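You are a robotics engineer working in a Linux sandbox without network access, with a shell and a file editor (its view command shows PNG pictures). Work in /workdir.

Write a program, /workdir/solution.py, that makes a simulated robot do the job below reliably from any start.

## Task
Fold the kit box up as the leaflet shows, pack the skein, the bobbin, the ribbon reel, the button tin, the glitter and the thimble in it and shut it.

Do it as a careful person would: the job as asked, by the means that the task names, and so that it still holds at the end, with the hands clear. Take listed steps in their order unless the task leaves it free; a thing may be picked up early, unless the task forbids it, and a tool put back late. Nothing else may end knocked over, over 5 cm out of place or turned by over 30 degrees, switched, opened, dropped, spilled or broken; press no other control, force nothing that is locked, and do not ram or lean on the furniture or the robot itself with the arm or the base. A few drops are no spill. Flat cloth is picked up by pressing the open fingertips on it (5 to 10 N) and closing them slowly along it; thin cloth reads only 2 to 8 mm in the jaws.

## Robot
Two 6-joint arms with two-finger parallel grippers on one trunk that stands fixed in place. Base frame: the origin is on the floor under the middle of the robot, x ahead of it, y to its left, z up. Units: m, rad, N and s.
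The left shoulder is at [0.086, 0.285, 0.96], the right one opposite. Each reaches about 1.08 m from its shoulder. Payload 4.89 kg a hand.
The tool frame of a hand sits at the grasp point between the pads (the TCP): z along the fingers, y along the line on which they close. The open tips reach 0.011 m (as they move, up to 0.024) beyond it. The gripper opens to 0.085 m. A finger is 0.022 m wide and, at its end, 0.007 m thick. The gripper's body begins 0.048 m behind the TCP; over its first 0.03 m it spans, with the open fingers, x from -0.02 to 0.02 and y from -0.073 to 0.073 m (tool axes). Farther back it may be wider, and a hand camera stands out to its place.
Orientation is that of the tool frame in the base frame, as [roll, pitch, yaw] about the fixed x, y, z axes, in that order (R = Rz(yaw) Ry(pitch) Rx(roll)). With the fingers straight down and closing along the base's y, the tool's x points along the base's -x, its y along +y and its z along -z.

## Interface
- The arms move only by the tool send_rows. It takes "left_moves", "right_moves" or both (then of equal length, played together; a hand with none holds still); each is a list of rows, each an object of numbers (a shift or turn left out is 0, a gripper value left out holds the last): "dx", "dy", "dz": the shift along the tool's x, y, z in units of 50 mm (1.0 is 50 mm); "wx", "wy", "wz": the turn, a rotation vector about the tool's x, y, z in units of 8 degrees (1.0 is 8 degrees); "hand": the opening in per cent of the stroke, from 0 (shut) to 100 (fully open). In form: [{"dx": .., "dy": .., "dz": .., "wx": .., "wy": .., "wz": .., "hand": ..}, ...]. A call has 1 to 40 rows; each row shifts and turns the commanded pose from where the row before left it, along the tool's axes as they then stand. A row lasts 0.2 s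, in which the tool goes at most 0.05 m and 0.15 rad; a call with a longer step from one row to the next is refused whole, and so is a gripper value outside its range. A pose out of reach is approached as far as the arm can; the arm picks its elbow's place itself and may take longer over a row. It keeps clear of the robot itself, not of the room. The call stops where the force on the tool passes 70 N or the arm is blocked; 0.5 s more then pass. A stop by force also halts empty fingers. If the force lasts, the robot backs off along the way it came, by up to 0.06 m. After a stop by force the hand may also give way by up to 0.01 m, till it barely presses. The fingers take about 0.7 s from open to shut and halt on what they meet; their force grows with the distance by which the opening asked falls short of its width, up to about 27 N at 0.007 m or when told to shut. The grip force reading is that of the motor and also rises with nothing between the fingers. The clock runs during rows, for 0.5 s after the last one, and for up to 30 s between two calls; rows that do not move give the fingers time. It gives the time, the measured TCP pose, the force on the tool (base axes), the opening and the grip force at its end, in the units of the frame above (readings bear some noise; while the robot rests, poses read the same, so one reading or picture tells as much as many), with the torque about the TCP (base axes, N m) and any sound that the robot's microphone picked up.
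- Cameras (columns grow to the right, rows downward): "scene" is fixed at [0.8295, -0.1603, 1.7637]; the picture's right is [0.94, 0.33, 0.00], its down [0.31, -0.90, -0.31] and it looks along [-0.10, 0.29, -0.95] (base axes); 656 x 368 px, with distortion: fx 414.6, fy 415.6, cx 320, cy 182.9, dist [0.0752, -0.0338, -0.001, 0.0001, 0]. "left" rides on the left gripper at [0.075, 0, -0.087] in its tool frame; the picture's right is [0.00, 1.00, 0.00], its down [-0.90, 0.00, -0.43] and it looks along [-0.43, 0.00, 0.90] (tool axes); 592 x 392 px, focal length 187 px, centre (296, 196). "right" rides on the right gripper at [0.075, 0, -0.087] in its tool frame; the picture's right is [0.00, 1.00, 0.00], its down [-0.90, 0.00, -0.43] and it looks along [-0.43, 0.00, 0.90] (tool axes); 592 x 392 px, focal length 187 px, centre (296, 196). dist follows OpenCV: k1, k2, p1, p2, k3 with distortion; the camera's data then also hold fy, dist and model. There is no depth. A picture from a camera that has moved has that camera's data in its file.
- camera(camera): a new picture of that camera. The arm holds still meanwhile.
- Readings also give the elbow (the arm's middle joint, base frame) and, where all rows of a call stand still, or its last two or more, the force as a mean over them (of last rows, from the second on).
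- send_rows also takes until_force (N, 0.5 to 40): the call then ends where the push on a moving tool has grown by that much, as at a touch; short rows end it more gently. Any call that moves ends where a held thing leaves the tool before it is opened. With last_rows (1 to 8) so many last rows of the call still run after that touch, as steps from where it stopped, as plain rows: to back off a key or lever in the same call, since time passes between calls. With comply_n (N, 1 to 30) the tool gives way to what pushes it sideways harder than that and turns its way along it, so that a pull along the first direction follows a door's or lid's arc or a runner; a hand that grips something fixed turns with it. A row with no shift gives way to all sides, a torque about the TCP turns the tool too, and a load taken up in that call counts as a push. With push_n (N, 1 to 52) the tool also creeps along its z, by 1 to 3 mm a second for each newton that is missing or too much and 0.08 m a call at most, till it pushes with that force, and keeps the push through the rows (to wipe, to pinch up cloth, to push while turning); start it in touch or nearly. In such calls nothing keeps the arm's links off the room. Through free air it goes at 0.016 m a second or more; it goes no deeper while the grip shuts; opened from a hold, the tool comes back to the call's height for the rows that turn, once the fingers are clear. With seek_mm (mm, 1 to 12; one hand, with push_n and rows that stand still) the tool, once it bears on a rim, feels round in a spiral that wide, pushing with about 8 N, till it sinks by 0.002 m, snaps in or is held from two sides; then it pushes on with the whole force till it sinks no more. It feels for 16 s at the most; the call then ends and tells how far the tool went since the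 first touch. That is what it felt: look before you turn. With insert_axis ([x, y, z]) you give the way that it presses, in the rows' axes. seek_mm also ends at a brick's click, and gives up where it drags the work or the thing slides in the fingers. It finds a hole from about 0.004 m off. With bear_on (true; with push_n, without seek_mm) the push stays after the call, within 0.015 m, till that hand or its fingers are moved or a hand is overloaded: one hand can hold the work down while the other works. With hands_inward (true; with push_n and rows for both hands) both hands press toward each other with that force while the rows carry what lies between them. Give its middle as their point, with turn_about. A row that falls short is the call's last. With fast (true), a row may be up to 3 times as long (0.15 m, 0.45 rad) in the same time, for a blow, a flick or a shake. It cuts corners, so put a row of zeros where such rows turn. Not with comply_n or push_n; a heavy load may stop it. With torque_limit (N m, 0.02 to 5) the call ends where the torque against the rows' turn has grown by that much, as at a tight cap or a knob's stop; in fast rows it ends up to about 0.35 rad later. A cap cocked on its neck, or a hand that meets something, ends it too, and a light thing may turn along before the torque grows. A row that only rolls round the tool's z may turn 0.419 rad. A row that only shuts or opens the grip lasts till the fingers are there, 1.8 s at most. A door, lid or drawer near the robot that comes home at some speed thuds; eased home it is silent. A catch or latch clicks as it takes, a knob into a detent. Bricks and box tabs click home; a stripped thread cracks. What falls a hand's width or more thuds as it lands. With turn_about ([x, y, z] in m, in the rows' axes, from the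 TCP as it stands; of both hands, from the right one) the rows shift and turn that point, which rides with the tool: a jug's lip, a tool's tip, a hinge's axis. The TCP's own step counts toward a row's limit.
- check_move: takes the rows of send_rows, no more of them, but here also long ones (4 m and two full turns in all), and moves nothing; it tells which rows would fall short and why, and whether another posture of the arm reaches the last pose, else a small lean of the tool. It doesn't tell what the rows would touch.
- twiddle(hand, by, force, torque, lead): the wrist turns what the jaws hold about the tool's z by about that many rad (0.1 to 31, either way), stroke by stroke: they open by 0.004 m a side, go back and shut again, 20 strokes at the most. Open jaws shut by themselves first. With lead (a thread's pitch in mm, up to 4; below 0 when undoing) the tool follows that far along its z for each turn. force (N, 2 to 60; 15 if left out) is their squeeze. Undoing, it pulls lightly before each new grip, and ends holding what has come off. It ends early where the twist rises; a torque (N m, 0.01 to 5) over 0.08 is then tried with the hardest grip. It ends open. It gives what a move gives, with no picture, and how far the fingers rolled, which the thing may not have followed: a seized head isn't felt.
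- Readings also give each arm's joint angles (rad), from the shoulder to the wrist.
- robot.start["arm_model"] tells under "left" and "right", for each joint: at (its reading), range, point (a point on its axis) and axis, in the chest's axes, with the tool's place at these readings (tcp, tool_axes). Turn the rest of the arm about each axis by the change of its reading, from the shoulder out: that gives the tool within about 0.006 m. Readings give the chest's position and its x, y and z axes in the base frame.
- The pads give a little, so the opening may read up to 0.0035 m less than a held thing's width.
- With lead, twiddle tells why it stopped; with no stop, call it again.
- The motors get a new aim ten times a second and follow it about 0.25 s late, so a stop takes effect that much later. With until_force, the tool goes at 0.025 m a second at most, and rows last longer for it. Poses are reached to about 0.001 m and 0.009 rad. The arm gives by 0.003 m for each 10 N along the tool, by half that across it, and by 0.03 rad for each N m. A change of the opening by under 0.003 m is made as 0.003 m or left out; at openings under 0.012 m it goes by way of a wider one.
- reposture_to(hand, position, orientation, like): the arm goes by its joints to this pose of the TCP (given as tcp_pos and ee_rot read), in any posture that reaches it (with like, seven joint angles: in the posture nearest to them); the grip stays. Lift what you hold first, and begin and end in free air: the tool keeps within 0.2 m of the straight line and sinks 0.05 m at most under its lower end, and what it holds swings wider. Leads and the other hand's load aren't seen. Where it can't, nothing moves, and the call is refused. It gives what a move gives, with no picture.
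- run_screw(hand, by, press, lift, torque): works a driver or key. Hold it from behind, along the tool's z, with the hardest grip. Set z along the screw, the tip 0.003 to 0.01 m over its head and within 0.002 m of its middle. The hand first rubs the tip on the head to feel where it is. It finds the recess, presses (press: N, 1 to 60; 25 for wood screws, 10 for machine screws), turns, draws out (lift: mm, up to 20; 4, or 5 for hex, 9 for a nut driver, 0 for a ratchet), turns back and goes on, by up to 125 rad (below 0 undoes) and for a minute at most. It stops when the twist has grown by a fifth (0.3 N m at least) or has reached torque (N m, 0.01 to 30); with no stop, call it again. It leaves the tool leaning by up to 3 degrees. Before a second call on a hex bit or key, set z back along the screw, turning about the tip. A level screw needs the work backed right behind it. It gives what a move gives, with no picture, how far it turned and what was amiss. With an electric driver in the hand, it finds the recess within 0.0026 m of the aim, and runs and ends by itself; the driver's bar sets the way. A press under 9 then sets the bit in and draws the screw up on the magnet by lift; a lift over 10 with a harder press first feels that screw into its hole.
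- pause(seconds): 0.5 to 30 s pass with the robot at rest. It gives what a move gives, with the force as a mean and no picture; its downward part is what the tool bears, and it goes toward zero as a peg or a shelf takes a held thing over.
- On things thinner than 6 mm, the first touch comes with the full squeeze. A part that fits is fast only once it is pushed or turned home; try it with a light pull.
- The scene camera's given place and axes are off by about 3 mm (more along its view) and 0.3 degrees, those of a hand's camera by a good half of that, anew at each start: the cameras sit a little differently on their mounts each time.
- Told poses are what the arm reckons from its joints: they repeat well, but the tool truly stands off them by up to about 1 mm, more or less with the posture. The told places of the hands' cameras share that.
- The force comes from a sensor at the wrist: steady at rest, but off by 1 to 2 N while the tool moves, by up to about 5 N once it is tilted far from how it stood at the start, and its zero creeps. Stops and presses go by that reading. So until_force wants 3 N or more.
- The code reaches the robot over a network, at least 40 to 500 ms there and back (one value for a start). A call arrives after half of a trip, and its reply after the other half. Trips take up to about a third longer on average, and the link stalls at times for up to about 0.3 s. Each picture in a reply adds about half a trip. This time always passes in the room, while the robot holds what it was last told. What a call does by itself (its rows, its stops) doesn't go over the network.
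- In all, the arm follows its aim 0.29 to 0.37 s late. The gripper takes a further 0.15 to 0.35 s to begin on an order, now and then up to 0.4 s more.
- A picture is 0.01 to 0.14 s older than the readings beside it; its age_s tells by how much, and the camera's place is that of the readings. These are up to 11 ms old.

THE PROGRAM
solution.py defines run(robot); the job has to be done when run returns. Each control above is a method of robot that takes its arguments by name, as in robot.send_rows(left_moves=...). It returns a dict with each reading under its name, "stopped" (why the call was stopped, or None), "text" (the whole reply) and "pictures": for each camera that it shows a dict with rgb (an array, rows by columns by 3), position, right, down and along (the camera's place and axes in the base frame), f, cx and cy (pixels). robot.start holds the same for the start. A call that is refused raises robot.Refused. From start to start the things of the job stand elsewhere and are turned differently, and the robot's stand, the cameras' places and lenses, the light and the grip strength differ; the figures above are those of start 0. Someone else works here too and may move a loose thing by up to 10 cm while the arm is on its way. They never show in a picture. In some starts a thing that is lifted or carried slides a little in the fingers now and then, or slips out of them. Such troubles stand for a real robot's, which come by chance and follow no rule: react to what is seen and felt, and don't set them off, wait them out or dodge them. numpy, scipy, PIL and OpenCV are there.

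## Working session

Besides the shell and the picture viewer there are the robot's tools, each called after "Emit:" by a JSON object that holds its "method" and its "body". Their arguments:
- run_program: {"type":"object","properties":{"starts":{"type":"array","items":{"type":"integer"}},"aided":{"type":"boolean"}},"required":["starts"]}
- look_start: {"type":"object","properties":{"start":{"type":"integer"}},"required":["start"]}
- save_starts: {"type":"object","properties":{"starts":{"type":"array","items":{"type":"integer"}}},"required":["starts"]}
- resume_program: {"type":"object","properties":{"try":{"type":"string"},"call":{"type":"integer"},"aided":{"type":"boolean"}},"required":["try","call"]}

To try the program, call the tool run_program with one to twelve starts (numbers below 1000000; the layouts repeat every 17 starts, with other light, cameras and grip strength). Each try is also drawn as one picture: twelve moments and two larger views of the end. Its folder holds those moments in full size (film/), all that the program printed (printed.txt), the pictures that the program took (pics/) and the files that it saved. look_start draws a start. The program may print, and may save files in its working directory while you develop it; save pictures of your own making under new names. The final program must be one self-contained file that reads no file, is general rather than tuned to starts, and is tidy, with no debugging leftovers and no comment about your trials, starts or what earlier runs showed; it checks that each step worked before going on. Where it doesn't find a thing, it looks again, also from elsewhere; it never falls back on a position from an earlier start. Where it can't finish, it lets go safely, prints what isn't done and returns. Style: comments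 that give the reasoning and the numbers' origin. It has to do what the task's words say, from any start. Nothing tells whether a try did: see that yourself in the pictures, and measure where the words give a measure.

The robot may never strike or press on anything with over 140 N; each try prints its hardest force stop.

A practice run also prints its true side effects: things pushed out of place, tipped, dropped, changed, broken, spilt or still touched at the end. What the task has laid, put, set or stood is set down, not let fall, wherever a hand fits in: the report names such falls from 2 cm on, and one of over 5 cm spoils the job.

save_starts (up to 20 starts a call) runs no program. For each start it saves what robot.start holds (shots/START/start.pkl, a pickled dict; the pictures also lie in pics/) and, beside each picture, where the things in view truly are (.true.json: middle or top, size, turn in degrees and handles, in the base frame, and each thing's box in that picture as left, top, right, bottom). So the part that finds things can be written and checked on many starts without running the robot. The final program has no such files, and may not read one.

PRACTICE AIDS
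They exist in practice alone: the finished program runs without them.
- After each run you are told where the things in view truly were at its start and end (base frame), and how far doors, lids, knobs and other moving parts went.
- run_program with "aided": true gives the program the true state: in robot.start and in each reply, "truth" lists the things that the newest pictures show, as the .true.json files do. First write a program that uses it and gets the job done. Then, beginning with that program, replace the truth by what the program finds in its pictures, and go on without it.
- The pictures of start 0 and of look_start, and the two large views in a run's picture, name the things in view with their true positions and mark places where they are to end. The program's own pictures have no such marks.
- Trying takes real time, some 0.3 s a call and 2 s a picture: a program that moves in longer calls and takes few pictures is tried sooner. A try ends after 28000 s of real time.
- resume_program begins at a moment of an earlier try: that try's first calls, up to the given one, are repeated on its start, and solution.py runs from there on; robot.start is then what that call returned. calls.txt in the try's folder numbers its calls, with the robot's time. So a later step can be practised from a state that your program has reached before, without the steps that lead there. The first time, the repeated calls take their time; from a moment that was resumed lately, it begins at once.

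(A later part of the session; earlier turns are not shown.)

```bash
cd /workdir && cat src/c_arm.py src/d_hands.py
```

```text
# ---------------------------------------------------------------------------------------------
# The arms: inverse kinematics, and a body of spheres to keep them off things
# ---------------------------------------------------------------------------------------------

# From the arm_model that the robot gives; the left arm is the right one's mirror image.
SHOULDER = vec(60, -420, 960)
UPPER_ARM, FOREARM, WRIST_LINK, WRIST_OFFSET, WRIST_TO_TCP = 425, 392, 100, 134, 242
JOINT_LOW = vec(-2.967, -1.658, 0.035, -1.152, -2.967, -3.054)
JOINT_HIGH = vec(2.967, 1.955, 2.862, 4.765, 2.967, 3.054)
# Kept free at the joint stops (rad); most at the elbow, which gets slow and soft near straight.
JOINT_SPARE = vec(0.1, 0.1, 0.15, 0.1, 0.1, 0.1)

STROKE = 85                 # the jaws' full opening
TIP = vec(0, 0, 24)         # the shut tips' end, in the tool frame
PAD_X, PAD_Y = 11, 7.5      # half the shut tips' width and thickness


def reach(opening):
    """How far the tips stand beyond the TCP: they swing on links 57.5 long."""
    return 24 - 57.2 + np.sqrt(57.5 ** 2 - (opening / 2 - 5.5) ** 2)


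class Posture:
    """The joint angles and link places of an arm, elbow up, for a row of tool poses."""

    def __init__(self, side, poses):
        self.poses = poses = np.reshape(poses, (-1, 4, 4))
        self.mirror = mirror = vec(1, -1 if side == LEFT else 1, 1)
        x, z = poses[:, :3, 0] * mirror, poses[:, :3, 2] * mirror
        centre = poses[:, :3, 3] * mirror - WRIST_TO_TCP * z - SHOULDER
        spread = np.maximum(norm(centre[:, :2]), WRIST_OFFSET)
        pan = np.arctan2(centre[:, 1], centre[:, 0]) - np.arcsin(WRIST_OFFSET / spread)
        ahead = np.column_stack([np.cos(pan), np.sin(pan), 0 * pan])
        self.across = np.column_stack([-ahead[:, 1], ahead[:, 0], 0 * pan])
        link = np.cross(z, self.across)
        sine = np.maximum(norm(link), 1e-6)
        self.link = link = link / sine[:, None]
        self.wrist = centre - WRIST_LINK * link - WRIST_OFFSET * self.across
        far, high = dot(self.wrist, ahead), self.wrist[:, 2]
        cosine = (far ** 2 + high ** 2 - UPPER_ARM ** 2 - FOREARM ** 2) / (2 * UPPER_ARM * FOREARM)
        bend = np.arccos(np.clip(cosine, -1, 1))
        lift = np.arctan2(far, high) - np.arctan2(FOREARM * np.sin(bend),
                                                  UPPER_ARM + FOREARM * np.cos(bend))
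        self.elbow = UPPER_ARM * (ahead * np.sin(lift)[:, None] + UP * np.cos(lift)[:, None])
        self.joints = np.column_stack([
            pan, lift, bend, lift + bend + np.arctan2(link[:, 2], dot(link, ahead)),
            np.arctan2(sine, dot(z, self.across)),
            np.arctan2(dot(np.cross(x, link), z), -dot(link, x))])
        room = np.minimum(self.joints - JOINT_LOW, JOINT_HIGH - self.joints)
        self.spare = (room / JOINT_SPARE).min(1)    # 1 or more where all joints have their spare

    def smooth(self):
        """False where the last joint would have to pass its stop from one pose to the next."""
        return np.abs(np.diff(self.joints[:, 5])).max(initial=0) < math.pi

    def rolled_to(self, roll):
        """The same poses, turned about the fingers till the last joint reads `roll`."""
        by = (roll - self.joints[:, 5]) * self.mirror[1]
        poses = self.poses.copy()
        poses[:, :3, :3] = poses[:, :3, :3] @ Rotation.from_rotvec(by[:, None] * UP).as_matrix()
        return poses

    def spheres(self, opening):
        """Centres (pose, sphere, 3) of the spheres of the hand and then of the links."""
        hand = hand_spheres(np.broadcast_to(opening, len(self.poses)))
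        hand = hand @ self.poses[:, :3, :3].transpose(0, 2, 1) + self.poses[:, None, :3, 3]
        parts = np.stack([self.elbow, self.wrist, self.across, self.link], axis=1)
        links = (LINK_SPHERES[:, :4] @ parts + SHOULDER) * self.mirror
        return np.concatenate([hand, links], axis=1)


def finger_spheres():
    """Spheres of both fingers, from the gripper's outline: x, y, z and radius when shut, and the
    share of the tips' motion that each one follows."""
    rows = [(5.5, 3, 18, 6.5, 1), (5.5, 3, 7, 6.5, 1), (5.5, 3.5, -6, 7.5, 1),   # pad
            (4, 12, -23, 12, 1),                                                 # its carrier
            (6, 31, -38, 13, 0.75), (6, 48, -56, 14, 0.35), (0, 46, -74, 18, 0.2),  # outer link
            (10, 12, -40, 11, 0.5)]                                              # inner link
    return np.array([(x * i, y * j, z, r, share) for x, y, z, r, share in rows
                     for i in ((1, -1) if x else (1,)) for j in (1, -1)], float)


FINGER_SPHERES = finger_spheres()
# Palm, body and wrist along the tool's z, then the camera and its bracket.
BODY_SPHERES = np.array([(0, -20, -70, 24), (0, 20, -70, 24), (0, 0, -102, 42), (0, 0, -135, 42),
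                         (0, 0, -170, 43), (0, 0, -205, 43), (0, 0, -255, 45),
                         (50, 0, -112, 24), (80, -8, -102, 24), (80, 8, -102, 24)], float)
# Shares of (elbow, wrist, across, wrist link) that lead from the shoulder to each centre, and
# its radius: shoulder, upper arm, elbow, forearm, and the two wrist housings.
LINK_SPHERES = np.array(
    [(0, 0, 0, 0, 75), (0, 0, 150, 0, 68)]
    + [(s, 0, 138, 0, 55) for s in (0.2, 0.4, 0.6, 0.8)]
    + [(1, 0, across, 0, 64) for across in (20, 85, 150)]
    + [(1 - s, s, 7, 0, 45) for s in np.linspace(0.15, 0.88, 7)]
    + [(0, 1, across, 0, 45) for across in (-10, 40, 85)]
    + [(0, 1, 134, along, 45) for along in (-10, 45, 105)], float)
RADII = np.concatenate([FINGER_SPHERES[:, 3], BODY_SPHERES[:, 3], LINK_SPHERES[:, 4]])
PADS = 16                                           # the first so many spheres: pads and carriers
HAND = len(FINGER_SPHERES) + len(BODY_SPHERES)      # the first so many: the whole hand


def hand_spheres(openings):
    """Centres of the hand's spheres in the tool frame, for each opening."""
    fingers = np.tile(FINGER_SPHERES[:, :3], (len(openings), 1, 1))
    follows = FINGER_SPHERES[:, 4]
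    fingers[..., 1] += np.sign(FINGER_SPHERES[:, 1]) * follows * openings[:, None] / 2
    fingers[..., 2] += follows * (reach(openings)[:, None] - TIP[2])
    return np.concatenate([fingers, np.tile(BODY_SPHERES[:, :3], (len(openings), 1, 1))], axis=1)


def sphere_gaps(a, a_radii, b, b_radii):
    """Gaps (pose, sphere of a, sphere of b) between two sets of spheres."""
    squares = dot(a, a)[..., None] + dot(b, b)[..., None, :] - 2 * a @ np.swapaxes(b, -1, -2)
    return np.sqrt(np.maximum(squares, 0)) - a_radii[:, None] - b_radii


# ---------------------------------------------------------------------------------------------
# The room and the moves in it
# ---------------------------------------------------------------------------------------------

TABLE_SIZE = vec(900, 700)
LEAFLET_SIZE, LEAFLET_LEAN = vec(420, 297), 28      # an A3 board, leaning back on a strut
PLATE = Solid(frame(vec(0, 0, 750)), (150, 520, 50))  # what the arms stand on


class Room:
    """What is known to stand where."""

    def __init__(self):
        self.top = 740.0        # a usual table height; pictures and then a touch correct it
        self.table = None       # frame at its near right corner, x along its right edge
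        self.leaflet = None     # frame at the middle of its foot, x along the foot
        self.box = None
        self.things = {}

    def board(self):
        """The leaflet's face: x along its foot and y up its slope."""
        return self.leaflet @ frame(vec(0, 0, 0), turn((1, 0, 0), 90 - LEAFLET_LEAN))

    def fixed_solids(self):
        solids = [PLATE]
        if self.table is not None:
            # The table stands in a corner, with walls behind its far and its left edge.
            length, width = TABLE_SIZE
            solids += [Solid(self.table @ frame(vec(length + 520, 0, 0)), (500, 2000, 2000)),
                       Solid(self.table @ frame(vec(0, width + 520, 0)), (2000, 500, 2000))]
        if self.leaflet is None:
            # Till the leaflet is found, it might stand anywhere.
            return solids + [Solid(frame(vec(1200, 0, self.top)), (950, 2000, 270))]
        # Grown by 6, as its place is known less well than that of the box.
        width, height = LEAFLET_SIZE / 2
        return solids + [
            Solid(self.board() @ frame(vec(0, height, -3)), (width + 6, height + 6, 8)),
            Solid(self.leaflet @ frame(vec(0, 160, 125)), (width + 6, 45, 130))]

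    def gap(self, spheres, touch=None, shapes=None):
        """The least gap between an arm and the room, for each pose.

        `touch` names what the hand is at work on.  It is bound to be near that, so such gaps count
        fourfold, and the pads may meet the table (and the card, if that is what they work on).
        `shapes` are the states of the box to keep clear of, if not the present one.
        """
        def gaps(solids, part=slice(None)):
            distances = [solid.distance(spheres[:, part]) - RADII[part] for solid in solids]
            return np.min(distances, axis=(0, 2)) if distances else np.inf

        boxes = [self.box] if shapes is None else shapes
        panels = [solid for box in boxes if box for solid in box.solids()]
        table = (spheres[..., 2] - self.top - RADII)[:, PADS if touch else 0:].min(1)
        near = np.minimum(table, gaps(panels, slice(PADS if touch == 'card' else 0, None)))
        things = gaps([thing.solid() for thing in self.things.values()], slice(HAND))
        return np.minimum(np.minimum(near * (4 if touch else 1), gaps(self.fixed_solids())),
                          things * (4 if touch == 'things' else 1))

    def clearance(self, points):
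        """The least distance from each row of points to what stands on the table."""
        solids = self.fixed_solids() + self.box.solids() + [t.solid() for t in self.things.values()]
        return np.min([solid.distance(points).min(-1) for solid in solids], axis=0)


def gap_between(one, other, hands=True):
    """The least gap between two arms; without `hands`, hand against hand is left out.  The links'
    housings are cylinders, whose rims stand some 15 out of the spheres."""
    gaps = sphere_gaps(one, RADII, other, RADII) - 15
    gaps[..., :HAND, :HAND] += 15 if hands else np.inf
    return gaps.min((-1, -2))


def own_gap(spheres):
    """The least gap between a hand and its own arm, from the shoulder to the forearm."""
    arm = slice(HAND, -6)
    return sphere_gaps(spheres[:, :HAND], RADII[:HAND], spheres[:, arm], RADII[arm]).min((1, 2))


class Hands:
    """Both hands in a rehearsal: moves are only checked, and the least gap is kept.

    A track is a list of poses, or of (pose, opening) where the jaws are to move as well.
    """

    live = False
    clicks = 0          # how many have been heard
    ROW_TURN = 8        # just under the 0.15 rad that a row may turn
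    CHECK_STEP = 15     # poses are checked this far apart; less than a finger is wide
    STIFFNESS = 2.8     # N for each mm that the tool is held back from its aim

    def __init__(self, room, pose, opening):
        self.room, self.pose, self.opening = room, dict(pose), dict(opening)
        self.least, self.spare, self.swept, self.first = np.inf, np.inf, [], {}

    def spheres(self, side):
        return Posture(side, self.pose[side]).spheres(self.opening[side])

    def steps(self, tracks, step):
        """Cut tracks into steps of equal number: {side: (poses, openings)}."""
        out = {side: ([self.pose[side]], [self.opening[side]]) for side in tracks}
        for ways in zip(*tracks.values()):
            ways = [way if isinstance(way, tuple) else (way, out[side][1][-1])
                    for side, way in zip(tracks, ways)]
            sizes = [apart(out[side][0][-1], pose) for side, (pose, _) in zip(tracks, ways)]
            count = max(math.ceil(max(far / step, angle / self.ROW_TURN, 1) - 1e-6)
                        for far, angle in sizes)
            for side, (pose, opening) in zip(tracks, ways):
                out[side][0].extend(between(out[side][0][-1], pose, count))
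                out[side][1].extend([opening] * count)
        return {side: (np.array(poses), np.array(openings, float))
                for side, (poses, openings) in out.items()}

    def move(self, tracks, step=30, touch=None, shapes=None, close=False, until_force=None):
        """Move along tracks by `step` a row.  `touch` and `shapes` are as in Room.gap; `close`
        marks work where the hands are nearer to each other than their spheres can tell.  Returns
        whether the move was ended by meeting `until_force`."""
        bodies = {}
        for side, (poses, openings) in self.steps(tracks, self.CHECK_STEP).items():
            posture = Posture(side, poses)
            self.spare = min(self.spare, posture.spare.min())
            if self.spare < 1 or not posture.smooth():
                raise NoWay(f'out of the {side} arm\'s reach')
            bodies[side] = spheres = posture.spheres(openings)
            self.least = min(self.least, self.room.gap(spheres, touch, shapes).min(),
                             own_gap(spheres).min())
            self.pose[side], self.opening[side] = poses[-1], openings[-1]
            self.swept.append(spheres)
        if len(self.pose) == 2:
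            left, right = (bodies[s] if s in bodies else self.spheres(s) for s in (LEFT, RIGHT))
            self.least = min(self.least, gap_between(left, right, not close).min())
        if self.least < 0:
            raise NoWay('something is in the way')
        return False

    def go(self, side, *track, **how):
        return self.move({side: track}, **how)

    def nudge(self, side, shift, **how):
        return self.go(side, shifted(self.pose[side], shift), **how)

    def grip(self, side, opening, touch='card', **how):
        self.go(side, (self.pose[side], opening), touch=touch, **how)

    def travel(self, goals, **how):
        """Bring hands through free air to {side: (pose, opening)}."""
        for side, (pose, opening) in goals.items():
            self.pose[side], self.opening[side] = pose, opening
            self.first.setdefault(side, (pose, opening))
        self.move({side: [goal] for side, goal in goals.items()}, **how)

    def measured(self, side):
        """Where the tool is; in a rehearsal, where it was sent."""
        return self.pose[side]

    def width(self, side):
        """What the jaws read; in a rehearsal, what was asked."""
        return self.opening[side]

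    def force(self, side):
        """The force on a hand; none in a rehearsal."""
        return np.zeros(3)

    def wait(self, seconds):
        """Stand still; nothing to rehearse."""

    def press(self, side, direction, force, within):
        """Go on or back along `direction` till the push is `force`; nothing to rehearse."""

    def holds(self, side, force=4):
        """Whether the jaws press on something with this force; in a rehearsal they do."""
        return True

    def expect_hold(self, side, least, most):
        """Check that the jaws hold something of a width in this range; nothing to rehearse."""

    def expect_height(self, side, least, most):
        """The same for the height over the table at which something holds the tips up."""

    def route(self, side, goal, opening):
        """Poses that lead through free air to `goal`, or None.

        Place, lean and the last joint's angle are blended, so the hand turns the way round that
        does not meet that joint's stop.  Tried in turn: straight there; up, over and down; and
        the same by way of a chance point.
        """
        ends = Posture(side, [self.pose[side], goal])
        first, last = ends.poses[:, :3, 3]
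        widest, other = max(opening, self.opening[side]), self.spheres(OTHER[side])
        twist = math.degrees(abs(ends.joints[1, 5] - ends.joints[0, 5]))
        twist += math.degrees(math.acos(min(1, ends.poses[0, :3, 2] @ goal[:3, 2])))

        def gaps(posture):
            spheres = posture.spheres(widest)
            return np.min([self.room.gap(spheres), gap_between(spheres, other), own_gap(spheres)],
                          axis=0)

        def through(knots):
            # The hand turns on the middle legs only, and the way is cut finely enough to check.
            run = np.cumsum([0, *norm(np.diff(knots[1:-1], axis=0)) + 1e-3])
            turned = np.concatenate([[0], run / run[-1], [1]])
            cost = np.maximum(norm(np.diff(knots, axis=0)) / 20, np.diff(turned) * twist / 5)
            cost = np.cumsum([0, *cost + 1e-3])
            at = span(0, cost[-1], 1)
            share = np.interp(at, cost, turned)[:, None]
            z = (1 - share) * ends.poses[0, :3, 2] + share * goal[:3, 2]
            z /= norm(z)[:, None]
            y = np.cross(z, (1, 0, 0))
            y /= norm(y)[:, None]
            poses = np.tile(np.eye(4), (len(at), 1, 1))
            poses[:, :3, :3] = np.stack([np.cross(y, z), y, z], axis=-1)
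            poses[:, :3, 3] = np.column_stack([np.interp(at, cost, k) for k in knots.T])
            return Posture(side, poses).rolled_to(np.interp(share[:, 0], (0, 1), ends.joints[:, 5]))

        chance, at_ends, best = np.random.default_rng(0), gaps(ends), (-6, None)
        for attempt in range(250 if at_ends[1] > -3 else 0):
            rise = (0, 0, 60, 130, 220)[attempt] if attempt < 5 else chance.uniform(0, 300)
            height = max(first[2], last[2]) + rise
            knots = [first, vec(*first[:2], height), vec(*last[:2], height), last]
            if attempt == 0:
                knots = [first, first, last, last]
            elif attempt >= 5:
                knots[1][2], knots[2][2] = chance.uniform((first[2], last[2]), height + 1)
                knots.insert(2, (knots[1] + knots[2]) / 2 + chance.normal(0, (170, 170, 50)))
            posture = Posture(side, through(np.array(knots)))
            if posture.spare.min() < min(1, ends.spare.min()) - 0.2:
                continue
            # 25 free on the way; near an end that has less, the gap only has to grow.
            places = posture.poses[:, :3, 3]
            need = np.minimum(at_ends[0] + norm(places - first) / 6,
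                              at_ends[1] + norm(places - last) / 6).clip(max=25)
            short = (gaps(posture) - need).min()
            if short > best[0]:
                best = short, posture.poses
            if short > -2 or attempt > 60 and best[1] is not None:
                break
        return best[1]


class RealHands(Hands):
    """Both hands of the robot."""

    live = True

    def __init__(self, robot, room):
        self.robot, self.reply = robot, robot.start
        super().__init__(room, {side: self.measured(side) for side in OTHER},
                         {side: self.width(side) for side in OTHER})
        self.zero = {side: vec(*self.reply[f'{side}_ft_force']) for side in OTHER}

    def measured(self, side):
        axes = Rotation.from_euler('xyz', self.reply[f'{side}_ee_rot']).as_matrix()
        return frame(1000 * vec(*self.reply[f'{side}_tcp_pos']), axes)

    def width(self, side):
        return min(1000 * self.reply[f'{side}_width'], STROKE)

    def force(self, side):
        return vec(*self.reply[f'{side}_ft_force']) - self.zero[side]

    def call(self, control, **arguments):
        try:
            reply = getattr(self.robot, control)(**arguments)
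        except self.robot.Refused as refusal:
            raise Trouble(f'the robot refused a call: {refusal}') from None
        self.clicks += sum(line.count('click') for line in reply['text'].splitlines()
                           if line.startswith('heard'))
        if control != 'camera':     # that one brings no readings
            self.reply = reply
        return reply

    def wait(self, seconds):
        self.call('pause', seconds=seconds)

    def move(self, tracks, step=30, touch=None, shapes=None, close=False, until_force=None):
        steps, rows = self.steps(tracks, step), {}
        for side, (poses, openings) in steps.items():
            posture = Posture(side, poses)
            if posture.spare[1:].min() < min(0.2, posture.spare[0]) or not posture.smooth():
                raise NoWay(f'out of the {side} arm\'s reach')
            rows[side] = []
            for i in range(1, len(poses)):
                change = invert(poses[i - 1]) @ poses[i]
                twist = Rotation.from_matrix(change[:3, :3]).as_rotvec(degrees=True)
                row = dict(zip(('dx', 'dy', 'dz', 'wx', 'wy', 'wz'),
                               [*(change[:3, 3] / 50).tolist(), *(twist / 8).tolist()]))
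                if openings[i] != openings[i - 1]:
                    row['hand'] = float(np.clip(100 * openings[i] / STROKE, 0, 100))
                rows[side].append(row)
        count, options = len(poses) - 1, {'until_force': until_force} if until_force else {}
        holding = [side for side in OTHER if self.holds(side) and not close]
        for first in range(0, count, 40):
            last = min(first + 40, count)
            self.call('send_rows', **{f'{side}_moves': rows[side][first:last] for side in rows},
                      **options)
            for side, (poses, openings) in steps.items():
                self.pose[side], self.opening[side] = poses[last], openings[last]
            stopped = self.reply['stopped']
            if not stopped:
                continue
            if until_force and 'as was asked' in stopped:
                # The robot then aims at the point of the way that the tool got to.
                for side, (poses, _) in steps.items():
                    fine = np.concatenate([between(*ends, 60) for ends in zip(poses, poses[1:])])
                    here = self.measured(side)
                    self.pose[side] = min(fine, key=lambda pose: sum(apart(pose, here)))
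                return True
            # After any other stop, it aims at where the hands are.
            for side in OTHER:
                self.pose[side] = self.measured(side)
                if side not in holding:
                    self.opening[side] = self.width(side)
            carrying = any(np.ptp(steps[side][1]) == 0 for side in holding if side in steps)
            if 'left the tool' not in stopped or carrying:
                raise Trouble(stopped.split(';')[0])
            # It also says so when open jaws cease to touch the card with both fingers, or when a
            # soft thing gives way to jaws that close.  Nothing is lost then, and the move goes on.
            row = first + int(re.search(r'row (\d+)', stopped)[1])
            return self.move({side: list(zip(*steps[side]))[row:] for side in steps}, step,
                             close=close, until_force=until_force)
        return False

    def press(self, side, direction, force, within):
        for _ in range(6):
            missing = force + self.force(side) @ direction
            if abs(missing) < 0.15 * force or within <= 0:
                break
            further = np.clip(missing / self.STIFFNESS, -6, min(within, 6))
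            self.nudge(side, further * direction, step=4)
            within -= further
        if -self.force(side) @ direction < 0.4 * force:
            raise Trouble(f'the {side} hand met nothing where it was to push')

    def holds(self, side, force=4):
        # Empty jaws read up to 2 N while they stand open, but the full force when they are shut.
        return self.width(side) > 1.5 and self.reply[f'{side}_grip_force'] > force

    def expect_hold(self, side, least, most):
        if not self.holds(side):
            raise Trouble(f'the {side} jaws hold nothing')
        if not least <= self.width(side) <= most:
            raise Trouble(f'the {side} jaws read {self.width(side):.0f} mm, not {least} to {most}')

    def expect_height(self, side, least, most):
        height = carry(self.measured(side), TIP)[2] - self.room.top
        if not least <= height <= most:
            raise Trouble(f'the {side} hand rests {height:.0f} mm high, not {least} to {most}')

    def travel(self, goals, **how):
        goals = {side: (pose, opening) for side, (pose, opening) in goals.items()
                 if max(apart(self.pose[side], pose)) > 0.1 or opening != self.opening[side]}
        # One hand after the other; if each is in the other's way, both first go home.
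        for order in itertools.permutations(goals):
            trial, routes = Hands(self.room, self.pose, self.opening), {}
            for side in order:
                routes[side] = trial.route(side, *goals[side])
                if routes[side] is None:
                    break
                trial.pose[side], trial.opening[side] = goals[side]
            else:
                for side in order:
                    self.follow(side, routes[side], goals[side][1])
                return
        homes = {side: (self.home(side), self.opening[side]) for side in goals}
        if all(apart(self.pose[side], homes[side][0])[0] < 5 for side in goals):
            raise NoWay('no free way for the arms')
        self.travel(homes)
        self.travel(goals)

    def home(self, side):
        """High in front of the arm's own shoulder, above all that stands on the table."""
        y = SHOULDER[1] if side == RIGHT else -SHOULDER[1]
        return frame(vec(420, y, self.room.top + 360), tool(180))

    def follow(self, side, poses, opening):
        """Play a finely cut route in rows of nearly full length, and check where it ended."""
        cost = np.cumsum([0] + [max(far / 44, angle / (self.ROW_TURN - 0.7)) + 1e-6 for far, angle
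                                in map(apart, poses[:-1], poses[1:])])
        track = []
        for at in span(0, cost[-1], 1)[1:-1]:
            i = np.searchsorted(cost, at) - 1
            fine = between(poses[i], poses[i + 1], 20)
            track.append(fine[min(19, int(20 * (at - cost[i]) / (cost[i + 1] - cost[i])))])
        # The last row stands still, so that the arm has settled for a picture.
        self.go(side, *[(pose, opening) for pose in track + [poses[-1]] * 2], step=49)
        for patience in (True, False):
            far, angle = apart(self.measured(side), self.pose[side])
            if far < 2.5 and angle < 1.2:       # twice what the arm is said to be good to
                break
            if patience:
                self.wait(0.7)
            else:
                # Rows are steps from the robot's own aim, and a stop has moved that.
                self.pose[side] = self.measured(side)
                if far > 15 or angle > 6:
                    raise Trouble(f'the {side} arm did not get where it was sent')
                self.go(side, poses[-1], poses[-1])
        self.zero[side] = vec(*self.reply[f'{side}_ft_force'])
```

```bash
cd /workdir && cat src/h_plan.py src/i_look.py src/m_job.py
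```

```text
# ---------------------------------------------------------------------------------------------
# Choosing how to do a step
# ---------------------------------------------------------------------------------------------

CAMERA = vec(75, 0, -87)    # where a hand's camera sits, in the tool frame
# Standard errors of a camera's place and turn on its mount, from the robot's description.
MOUNT_DOUBT = vec(2, 2, 3, 0.25, 0.25, 0.25)


def risk(gap, spare=2):
    """Gaps under 25 and joints near their stops cost extra, on the scale of a step's variants."""
    return np.where((gap < 0) | (spare < 1), np.inf,
                    (np.clip(25 - gap, 0, 25) / 8) ** 2 + 2 * np.clip(2 - spare, 0, 1))


class Stand:
    """A place for the hand that does not act: in the air, or pressing down with a force."""

    def __init__(self, cost, pose, force=0, away=70 * UP):
        self.cost, self.pose, self.force = cost, pose, force
        self.above = shifted(pose, away) if force else pose

    def follow(self, change):
        """Go along with a small change in the place of the card that is pressed on."""
        if self.force:
            self.pose, self.above = change @ self.pose, change @ self.above


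# A planned step: the script's arguments, the hands that rehearsed it, the idle hand's stand, and
# the script that both hands go on with, if any.
Way = collections.namedtuple('Way', 'cost script arguments trial stand sequel', defaults=[None] * 5)


class Job:
    """The robot, what it knows of the room, and the means to plan a step."""

    def __init__(self, robot):
        self.room = Room()
        self.hands = RealHands(robot, self.room)
        self.mounts = {camera: np.zeros(6) for camera in (LEFT, RIGHT, 'scene')}
        self.load = None        # one of the six things, while a hand holds it
        self.failures = 0       # how often the fold in hand has not taken

    @property
    def box(self):
        return self.room.box

    def place_box(self, box):
        """Take the box to be elsewhere, and what is packed in it along with it."""
        change = box.frame @ invert(self.box.frame)
        for name, thing in self.room.things.items():
            if is_packed(self, thing):
                self.room.things[name] = thing.moved(change @ thing.frame)
        self.room.box = box

    def pictures_in(self, reply):
        arms = [Posture(side, self.hands.measured(side)).spheres(self.hands.width(side))
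                for side in OTHER]
        return [Picture(shot, camera, arms, self.mounts)
                for camera, shot in reply['pictures'].items()]

    def picture(self, camera):
        pictures = self.pictures_in(self.hands.call('camera', camera=camera))
        return next(picture for picture in pictures if picture.camera == camera)

    def twin(self, sides=OTHER):
        """A copy to rehearse with, that has these hands only."""
        twin = copy.copy(self)
        twin.room = copy.copy(self.room)
        twin.room.box, twin.room.things = self.box.bent({}), dict(self.room.things)
        twin.hands = Hands(twin.room, {side: self.hands.pose[side] for side in sides},
                           {side: self.hands.opening[side] for side in sides})
        return twin

    def rehearse(self, script, arguments, sides=OTHER):
        """Play a script on the model.  Returns the hands that played it, or None if it fails."""
        trial = self.twin(sides)
        try:
            script(trial, *arguments)
        except NoWay:
            return None
        return trial.hands

    def plan(self, script, variants, stands=None, shapes=None):
        """The cheapest Way to do a step, or None.

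        `variants` are (cost, arguments) for the script.  With `stands`, the first argument is the
        one hand that the script moves, and stands(side) lists places for the other; `shapes` are
        then the states of the box that it must keep clear of.
        """
        best, rated = Way(np.inf), {}
        for cost, arguments in sorted(variants, key=lambda variant: variant[0]):
            if cost >= best.cost:
                break
            trial = self.rehearse(script, arguments, arguments[:1] if stands else OTHER)
            if trial is None:
                continue
            cost += risk(trial.least, trial.spare)
            for side, (pose, _) in trial.first.items():
                cost += self.effort(side, Posture(side, pose))[0]
            if not stands:
                best = Way(cost, script, arguments, trial) if cost < best.cost else best
                continue
            other = OTHER[arguments[0]]
            if other not in rated:
                places = stands(other)
                costs, spheres = self.rate(other, [[stand.above, stand.pose] for stand in places],
                                           0, 'card', shapes)
                costs += [stand.cost for stand in places]
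                rated[other] = [(costs[i], places[i], spheres[i]) for i in costs.argsort()]
            swept = np.concatenate(trial.swept)
            for more, stand, spheres in rated[other]:
                if cost + more >= best.cost:
                    break
                # A few poses of the acting hand rule out most places quickly.
                if cost + more + risk(gap_between(swept[::10], spheres[1]).min()) < best.cost:
                    total = cost + more + risk(min(gap_between(swept, spheres[1]).min(),
                                                   gap_between(swept[0], spheres[0])))
                    if total < best.cost:
                        best = Way(total, script, arguments, trial, stand)
        return best if best.cost < np.inf else None

    def rate(self, side, poses, opening, touch, shapes=None):
        """For each row of poses, what it costs an arm to take them all, and its spheres there."""
        posture, rows = Posture(side, poses), np.shape(poses)[:2]
        spheres = posture.spheres(opening)
        gaps = np.minimum(self.room.gap(spheres, touch, shapes), own_gap(spheres))
        costs = risk(gaps.reshape(rows).min(1), posture.spare.reshape(rows).min(1))
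        return costs + self.effort(side, posture)[::rows[1]], spheres.reshape(*rows, -1, 3)

    def parking(self, side):
        """Places in the air for an idle hand: where it is, or high up on its own side."""
        here, outward = self.hands.pose[side], 1 if side == LEFT else -1
        if self.load and side == self.load.side:
            return [Stand(0, here)]
        stands = [Stand(0, here)] if self.room.gap(self.hands.spheres(side))[0] > 25 else []
        for x, y in itertools.product((300, 450, 600), (100, 250, 400, 550)):
            place = vec(x, outward * y, self.room.top + 340)
            posture = Posture(side, frame(place, tool(180)))
            pose = posture.rolled_to(Posture(side, here).joints[:, 5].clip(-2.5, 2.5))[0]
            stands.append(Stand(1, pose))
        return stands

    def effort(self, side, posture):
        """A small cost for the way from where an arm is to each pose of a posture."""
        here = self.hands.pose[side]
        roll = posture.joints[:, 5] - Posture(side, here).joints[:, 5]
        return np.abs(roll) / 8 + norm(posture.poses[:, :3, 3] - here[:3, 3]) / 1000

    def begin(self, way):
        """Bring both hands to where a planned step starts."""
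        goals = dict(way.trial.first)
        if way.stand is not None:
            other = OTHER[way.arguments[0]]
            goals[other] = way.stand.above, 0 if way.stand.force else self.hands.opening[other]
        self.hands.travel(goals)

    def view(self, target, distance, sides=OTHER, cameras=range(0, 360, 45)):
        """A picture of a point from about straight above, by a hand whose camera stands toward
        one of these azimuths.  It comes in a list, which is empty if no hand gets there."""
        # This line of sight passes through the part of the picture that the fingers leave free.
        spot = CAMERA + distance * vec(-0.1, 0, 1)

        def look_from(job, side, axes):
            job.hands.travel({side: (frame(target - axes @ spot, axes), STROKE)})

        variants = []
        for side, camera, lean in itertools.product(sides, cameras, (0, 15, 30, 45)):
            axes = tool(camera, azimuth(self.hands.home(side)[:3, 3] * (0, 1, 0) - target), lean)
            if not self.load or side != self.load.side:
                variants.append((lean / 8, (side, axes)))
        way = self.plan(look_from, variants, self.parking)
        if way is None:
            return []
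        self.begin(way)
        return [self.picture(way.arguments[0])]


# ---------------------------------------------------------------------------------------------
# Looking
# ---------------------------------------------------------------------------------------------

def survey(job):
    """Find the blank, the table and the leaflet, and learn how the cameras sit on their mounts."""
    hands, room = job.hands, job.room
    pictures = job.pictures_in(hands.reply)
    hands.move({side: [shifted(pose, UP * max(5, room.top + 330 - pose[2, 3]))]
                for side, pose in hands.pose.items()}, step=45)
    box = search_box(Box((0, 0, room.top), 0), pictures, range(-180, 180, 4), vec(600, 100), 560)
    room.box = box = fit_box(box, pictures, dict(x=20, y=20, z=20, yaw=5), mounts=MOUNT_DOUBT)[0]
    room.table = find_table(pictures, box)
    for camera in (0, 90, -90, 180):
        room.leaflet = find_leaflet(pictures, box)
        if room.leaflet is not None:
            break
        pictures += job.view(carry(box.frame, (0, 100, 0)), 430, cameras=[box.yaw + camera])
    else:
        raise Trouble('the leaflet was not found, so the arms cannot keep clear of it')
    # Two pictures with the camera on opposite sides tell its mount's error from the blank's place.
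    for side, camera in ((LEFT, -90), (LEFT, 90), (RIGHT, 90), (RIGHT, -90)):
        pictures += job.view(carry(box.frame, (-30, 0, 0)), 260, [side],
                             [box.yaw + camera + more for more in (0, -25, 25)])
    room.box = fit_box(box, pictures, dict(x=5, y=5, z=5, yaw=1), mounts=MOUNT_DOUBT)[0]
    room.top = job.box.origin[2] = feel_top(job)
    for mount in job.mounts.values():
        mount[:] = 0
    room.box = fit_box(job.box, pictures, dict(x=5, y=5, yaw=1), mounts=MOUNT_DOUBT)[0]
    borne, expected = edge_tally(job.box, pictures, PANELS)
    if borne < 0.5 * expected:
        raise Trouble('the flat blank was not found')
    room.table[2, 3] = room.leaflet[2, 3] = room.top
    return pictures


def feel_top(job):
    """The table's height, from a touch on the blank."""
    def touch(job, side, camera):
        job.hands.travel({side: (job.box.pose(vec(-30, 0, 90), tool(camera)), 0)})
        job.hands.nudge(side, -82 * UP, step=20, touch='card')
        job.hands.press(side, -UP, 10, 18)

    way = job.plan(touch, [(0, (side, camera)) for side in OTHER for camera in range(0, 360, 90)],
                   job.parking)
    if way is None:
        raise NoWay('the blank is out of reach')
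    job.begin(way)
    touch(job, *way.arguments)
    side = way.arguments[0]
    height = carry(job.hands.measured(side), TIP)[2] - CARD
    job.hands.nudge(side, 90 * UP)
    return height


def look(job, changed=(), pictures=None):
    """Find the box anew, and the angles of the `changed` panels: first from where the hands are,
    then from right above with the camera on one side after the other."""
    pictures = pictures or [job.picture(side) for side in OTHER]
    target = np.mean([job.box.corners()[name].mean(0) for name in ('floor', *changed)], axis=0)
    for attempt in range(5):
        box, sure = relocate(job.box, pictures, changed)
        if sure:
            job.place_box(box)
            return
        if attempt == 1:
            pictures.append(job.picture('scene'))
        cameras = job.box.yaw + 135 * attempt + vec(-45, 0, 45) if attempt else range(0, 360, 45)
        pictures += job.view(target, 260 + 30 * attempt, cameras=cameras)
    # A panel that shows too little of itself is put where it fits best, if all else fits.
    box, sure = locate(box, pictures)
    if not sure:
        raise Trouble('the box was not seen well enough')
    job.place_box(box)


def look_at_lid(job):
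    """Find how the lid stands: roughly, so that the hands can keep clear of it, and then from both
    sides and from behind, where a gap under it shows."""
    pictures = [job.picture(camera) for camera in job.mounts]
    job.place_box(swing_lid(job.box, pictures))
    for camera in (90, -90, 180):
        pictures += job.view(job.box.origin + WALL * UP, 270,
                             cameras=job.box.yaw + camera + vec(0, -25, 25))
    job.place_box(swing_lid(job.box, pictures))
    look(job, pictures=pictures)


def glance(job, cameras=OTHER):
    """Correct the box's place from where the hands are, if it is seen well enough from there."""
    if job.hands.live:
        box, sure = relocate(job.box, [job.picture(camera) for camera in cameras])
        if sure:
            job.place_box(box)


def find(job, name):
    """Find a thing anew: from above its place, with the camera on several sides, and at last from
    all over the table.  In good views it has a likeness of 0.5 to 0.9, while other things, edges
    and shadows seldom get to 0.4."""
    room, pictures, last = job.room, [], job.room.things[name]
    spots = grid(room.table, span(120, 780, 220), span(110, 550, 220)).reshape(-1, 3)
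    spots = [last.middle()] * 3 + sorted(spots, key=lambda spot: norm(spot - last.middle()))
    for attempt, spot in enumerate(spots):
        cameras = 135 * attempt + vec(-45, 0, 45) if attempt else range(0, 360, 45)
        pictures = pictures[-2:] + job.view(spot, 260, cameras=cameras)
        match = match_near(room, last, pictures)
        if match.likeness < 0.5:
            # It may have been moved by 100, or have slipped from the fingers and tipped over.
            # What looks like it elsewhere has to do so from right above as well.
            other = match_far(room, name, pictures, spot, 150)
            if other.likeness > max(match.likeness, 0.35):
                pictures += job.view(other.thing.middle(), 240)
                match = match_far(room, name, pictures, other.thing.middle(), 50)
        if match.likeness > 0.42:
            room.things[name] = match.thing
            return
    raise Trouble(f'the {name} was not found')


def find_all(job, pictures):
    """Find the six things.  The blank takes up the near half of the table, and has been seen."""
    room = job.room
    for spot in grid(room.table, (560, 780), (110, 300)).reshape(-1, 3):
        pictures += job.view(spot, 300)
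    middle = carry(room.table, (*TABLE_SIZE / 2, 0))
    for name in SIZES:
        match = match_far(room, name, pictures, middle, 550, tips=[0])
        room.things[name] = match.thing
        if match.likeness < 0.5:
            find(job, name)


def check_things(job, pictures, wanted=()):
    """See that the `wanted` things are where they are taken to be.  Find them anew if not, and so
    any other thing whose place these pictures show to be bare."""
    for name, thing in list(job.room.things.items()):
        match = match_near(job.room, thing, pictures)
        if name not in wanted:
            gone = match.views > 0.9 and match.likeness < 0.15
        elif match.likeness > 0.5:
            gone, job.room.things[name] = False, match.thing
        else:
            # A thing loses its gloss in the hand's shadow, so in its place a faint likeness does.
            gone = match.likeness < 0.25 or apart(match.thing.frame, thing.frame)[0] > 4
        if gone:
            find(job, name)


# ---------------------------------------------------------------------------------------------
# The job
# ---------------------------------------------------------------------------------------------

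def retreat(job, height=125):
    """Let go of the card, and draw both hands back along their fingers, which takes them apart."""
    hands = job.hands
    for side in sorted(OTHER, key=lambda side: -hands.pose[side][2, 3]):
        try:
            if 1.5 < hands.width(side) < 12:
                hands.grip(side, 30)
            rise = job.room.top + height - carry(hands.pose[side], TIP)[2]
            back = -hands.pose[side][:3, 2]
            if rise > 0:
                first = shifted(hands.pose[side], min(rise, 70) * back / max(back[2], 0.7))
                hands.go(side, first, shifted(first, max(rise - 70, 0) * UP), step=15)
        except Trouble as trouble:
            print(f'Could not lift the {side} hand: {trouble}')


def prepare(job, plan, *wanted):
    """Plan a step and bring the hands to its start; again if anything proves to be elsewhere.  The
    step is about the `wanted` thing, or else about the box."""
    def places():
        return [job.box.frame, *(job.room.things[name].frame for name in SIZES)]

    for _ in range(5):
        way, planned = plan(), places()
        if way is None:
            raise NoWay('the arms have no way to do it')
        job.begin(way)
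        pictures = [job.picture(side) for side in (way.arguments[:1] if wanted else OTHER)]
        if not wanted:
            look(job, pictures=pictures)
        check_things(job, pictures, wanted)
        far, angles = np.transpose(list(map(apart, planned, places())))
        if far.max() < 6 and angles[0] < 2 and angles.max() < 7:
            way.stand.follow(job.box.frame @ invert(planned[0]))
            job.begin(way)
            return way
    raise Trouble('things do not stay put')


def play(job, way):
    """Do a planned fold, with the other hand pinning the box."""
    hands, stand, pinning = job.hands, way.stand, OTHER[way.arguments[0]]
    hands.go(pinning, shifted(stand.pose, 6 * UP))
    # Leaning fingers give as much again as the arm does.
    hands.nudge(pinning, -(6 + 1.25 * stand.force / hands.STIFFNESS) * UP, step=9)
    hands.press(pinning, -UP, stand.force, 8)
    way.script(job, *way.arguments)
    hands.go(pinning, shifted(stand.pose, 4 * UP), stand.above, step=20)
    if way.sequel:
        way.sequel(job, *way.arguments)


def fold(job, name):
    """Make a fold and see that it has taken; if not, again, harder and further."""
    plan, angles, least = FOLDS[name]
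    for job.failures in range(5):
        try:
            if plan(job, name) is None:
                make_room(job, [name])
            play(job, prepare(job, lambda: plan(job, name)))
            job.box.angle.update(angles)
        except Trouble as trouble:
            print(f'The {name} gave trouble: {trouble}')
            retreat(job)
        look(job, list(least))
        short = max(angle - job.box.angle[panel] for panel, angle in least.items())
        if short <= 0:
            job.failures = 0
            if name == 'front wall':
                job.box.angle.update(angles)    # it stands only when locked, and all is square then
            return
        print(f'The {name} is {short:.0f} degrees short')
    raise Trouble(f'the {name} could not be folded')


def make_room(job, names):
    """Slide the box to where these folds can be done, unless they can be done where it is."""
    way = best_move(job, names)
    if way is not None:
        goal = way.arguments[1]
        way = prepare(job, lambda: plan_drag(job, goal))
        drag(job, *way.arguments)
        look(job)


def recover(job):
    """After trouble with a thing: see whether the hand still holds it, and raise the hand."""
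    if job.load is None:
        return
    hands, (side, thing, grasp) = job.hands, job.load
    hands.wait(1)
    if not hands.holds(side):
        under = hands.pose[side] @ invert(grasp)
        under[2, 3] = job.room.top
        job.load, job.room.things[thing.name] = None, thing.moved(under)
    hands.nudge(side, max(job.room.top + 75 - carry(hands.pose[side], TIP)[2], 1) * UP, step=15)


def pack(job, name):
    """Put a thing in the box, unless it is there, and see that it lies there."""
    for _ in range(10):
        if job.load is None and is_packed(job, job.room.things[name]):
            return
        try:
            if job.load is None:
                take(job, *prepare(job, lambda: plan_pack(job, name), name).arguments[:3])
            # The box is loose too: it is looked at before the way to it, and from right over it.
            look(job)
            way, planned = plan_pack(job, name), job.box.frame
            job.begin(way)
            side, goal = way.arguments
            bring(job, goal)
            glance(job, [side])
            if max(apart(planned, job.box.frame)) > 8:
                raise Trouble('the box has been moved')
            put(job, goal)
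        except Trouble as trouble:
            print(f'The {name} gave trouble: {trouble}')
            recover(job)
        if job.load is None:
            find(job, name)
    # Against a wall no finger fits beside it, but it is in the box all the same.
    if job.load or not is_packed(job, job.room.things[name], 20):
        raise Trouble(f'the {name} could not be packed')


def count_contents(job):
    """See all six in the box at once, and pack again what is not."""
    for _ in range(3):
        pictures = [picture for camera in (0, 180) for picture in job.view(
            job.box.origin, 250, cameras=job.box.yaw + camera + span(-60, 60, 30))]
        look(job, pictures=pictures)
        check_things(job, pictures, SIZES)
        strays = [name for name in SIZES if not is_packed(job, job.room.things[name], 20)]
        if not strays:
            return
        for name in strays:
            pack(job, name)
    raise Trouble('things do not stay in the box')


def shut(job):
    """Shut the lid, and see that it stays shut."""
    for _ in range(4):
        try:
            make_room(job, ['lid'])
            play(job, prepare(job, lambda: plan_shut(job, 'lid')))
        except Trouble as trouble:
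            print(f'The lid gave trouble: {trouble}')
        retreat(job, 250)       # over a lid that springs up again
        look_at_lid(job)
        gap = 180 - job.box.angle['back wall'] - job.box.angle['lid']
        if gap < 6 and job.box.angle['back wall'] > 80:
            return
        print(f'The lid stands {gap:.0f} degrees open')
        if gap > 60:
            count_contents(job)
            for name in SIZES:
                pack(job, name)     # something may be in its way
    raise Trouble('the lid could not be shut')


def let_go(job):
    """Set down what a hand holds, on a free place or else right there, and lift the hands."""
    try:
        way = job.load and plan_deliver(job, places_on_table)
        if way:
            job.begin(way)
            deliver(job, *way.arguments)
        elif job.load:
            side, thing, grasp = job.load
            height = (job.hands.pose[side] @ invert(grasp))[2, 3] - job.room.top
            job.hands.nudge(side, -height * UP, step=5, until_force=4)
            job.hands.grip(side, thing.width + 8)
    except Trouble as trouble:
        print(f'Could not set it down: {trouble}')
    retreat(job, 200)


def steps():
    """The job in order: what each step is for, and its function and arguments."""
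    yield 'find the blank and the six things', lambda job: find_all(job, survey(job)), ()
    # The blank can be slid only by a side that stands, and has to be done with before the lid.
    first, *walls = STAGES[0][0]
    for names in ([first], walls, STAGES[1][0]):
        if names != [first]:
            yield f'make room for the {names[0]}', make_room, [names]
        for name in names:
            yield f'fold the {name}', fold, [name]
    for name in SIZES:
        yield f'pack the {name}', pack, [name]
    yield 'count the contents', count_contents, ()
    yield 'shut the lid', shut, ()


def run(robot):
    job, to_do = Job(robot), list(steps())
    try:
        while to_do:
            _, step, arguments = to_do[0]
            step(job, *arguments)
            del to_do[0]
        print('The box is folded, packed and shut.')
    except Exception as trouble:    # whatever it is, the hands have to end clear
        print(f'Stopped: {trouble}.')
        print('Not done: ' + ', '.join(purpose for purpose, *_ in to_do) + '.')
        let_go(job)
```

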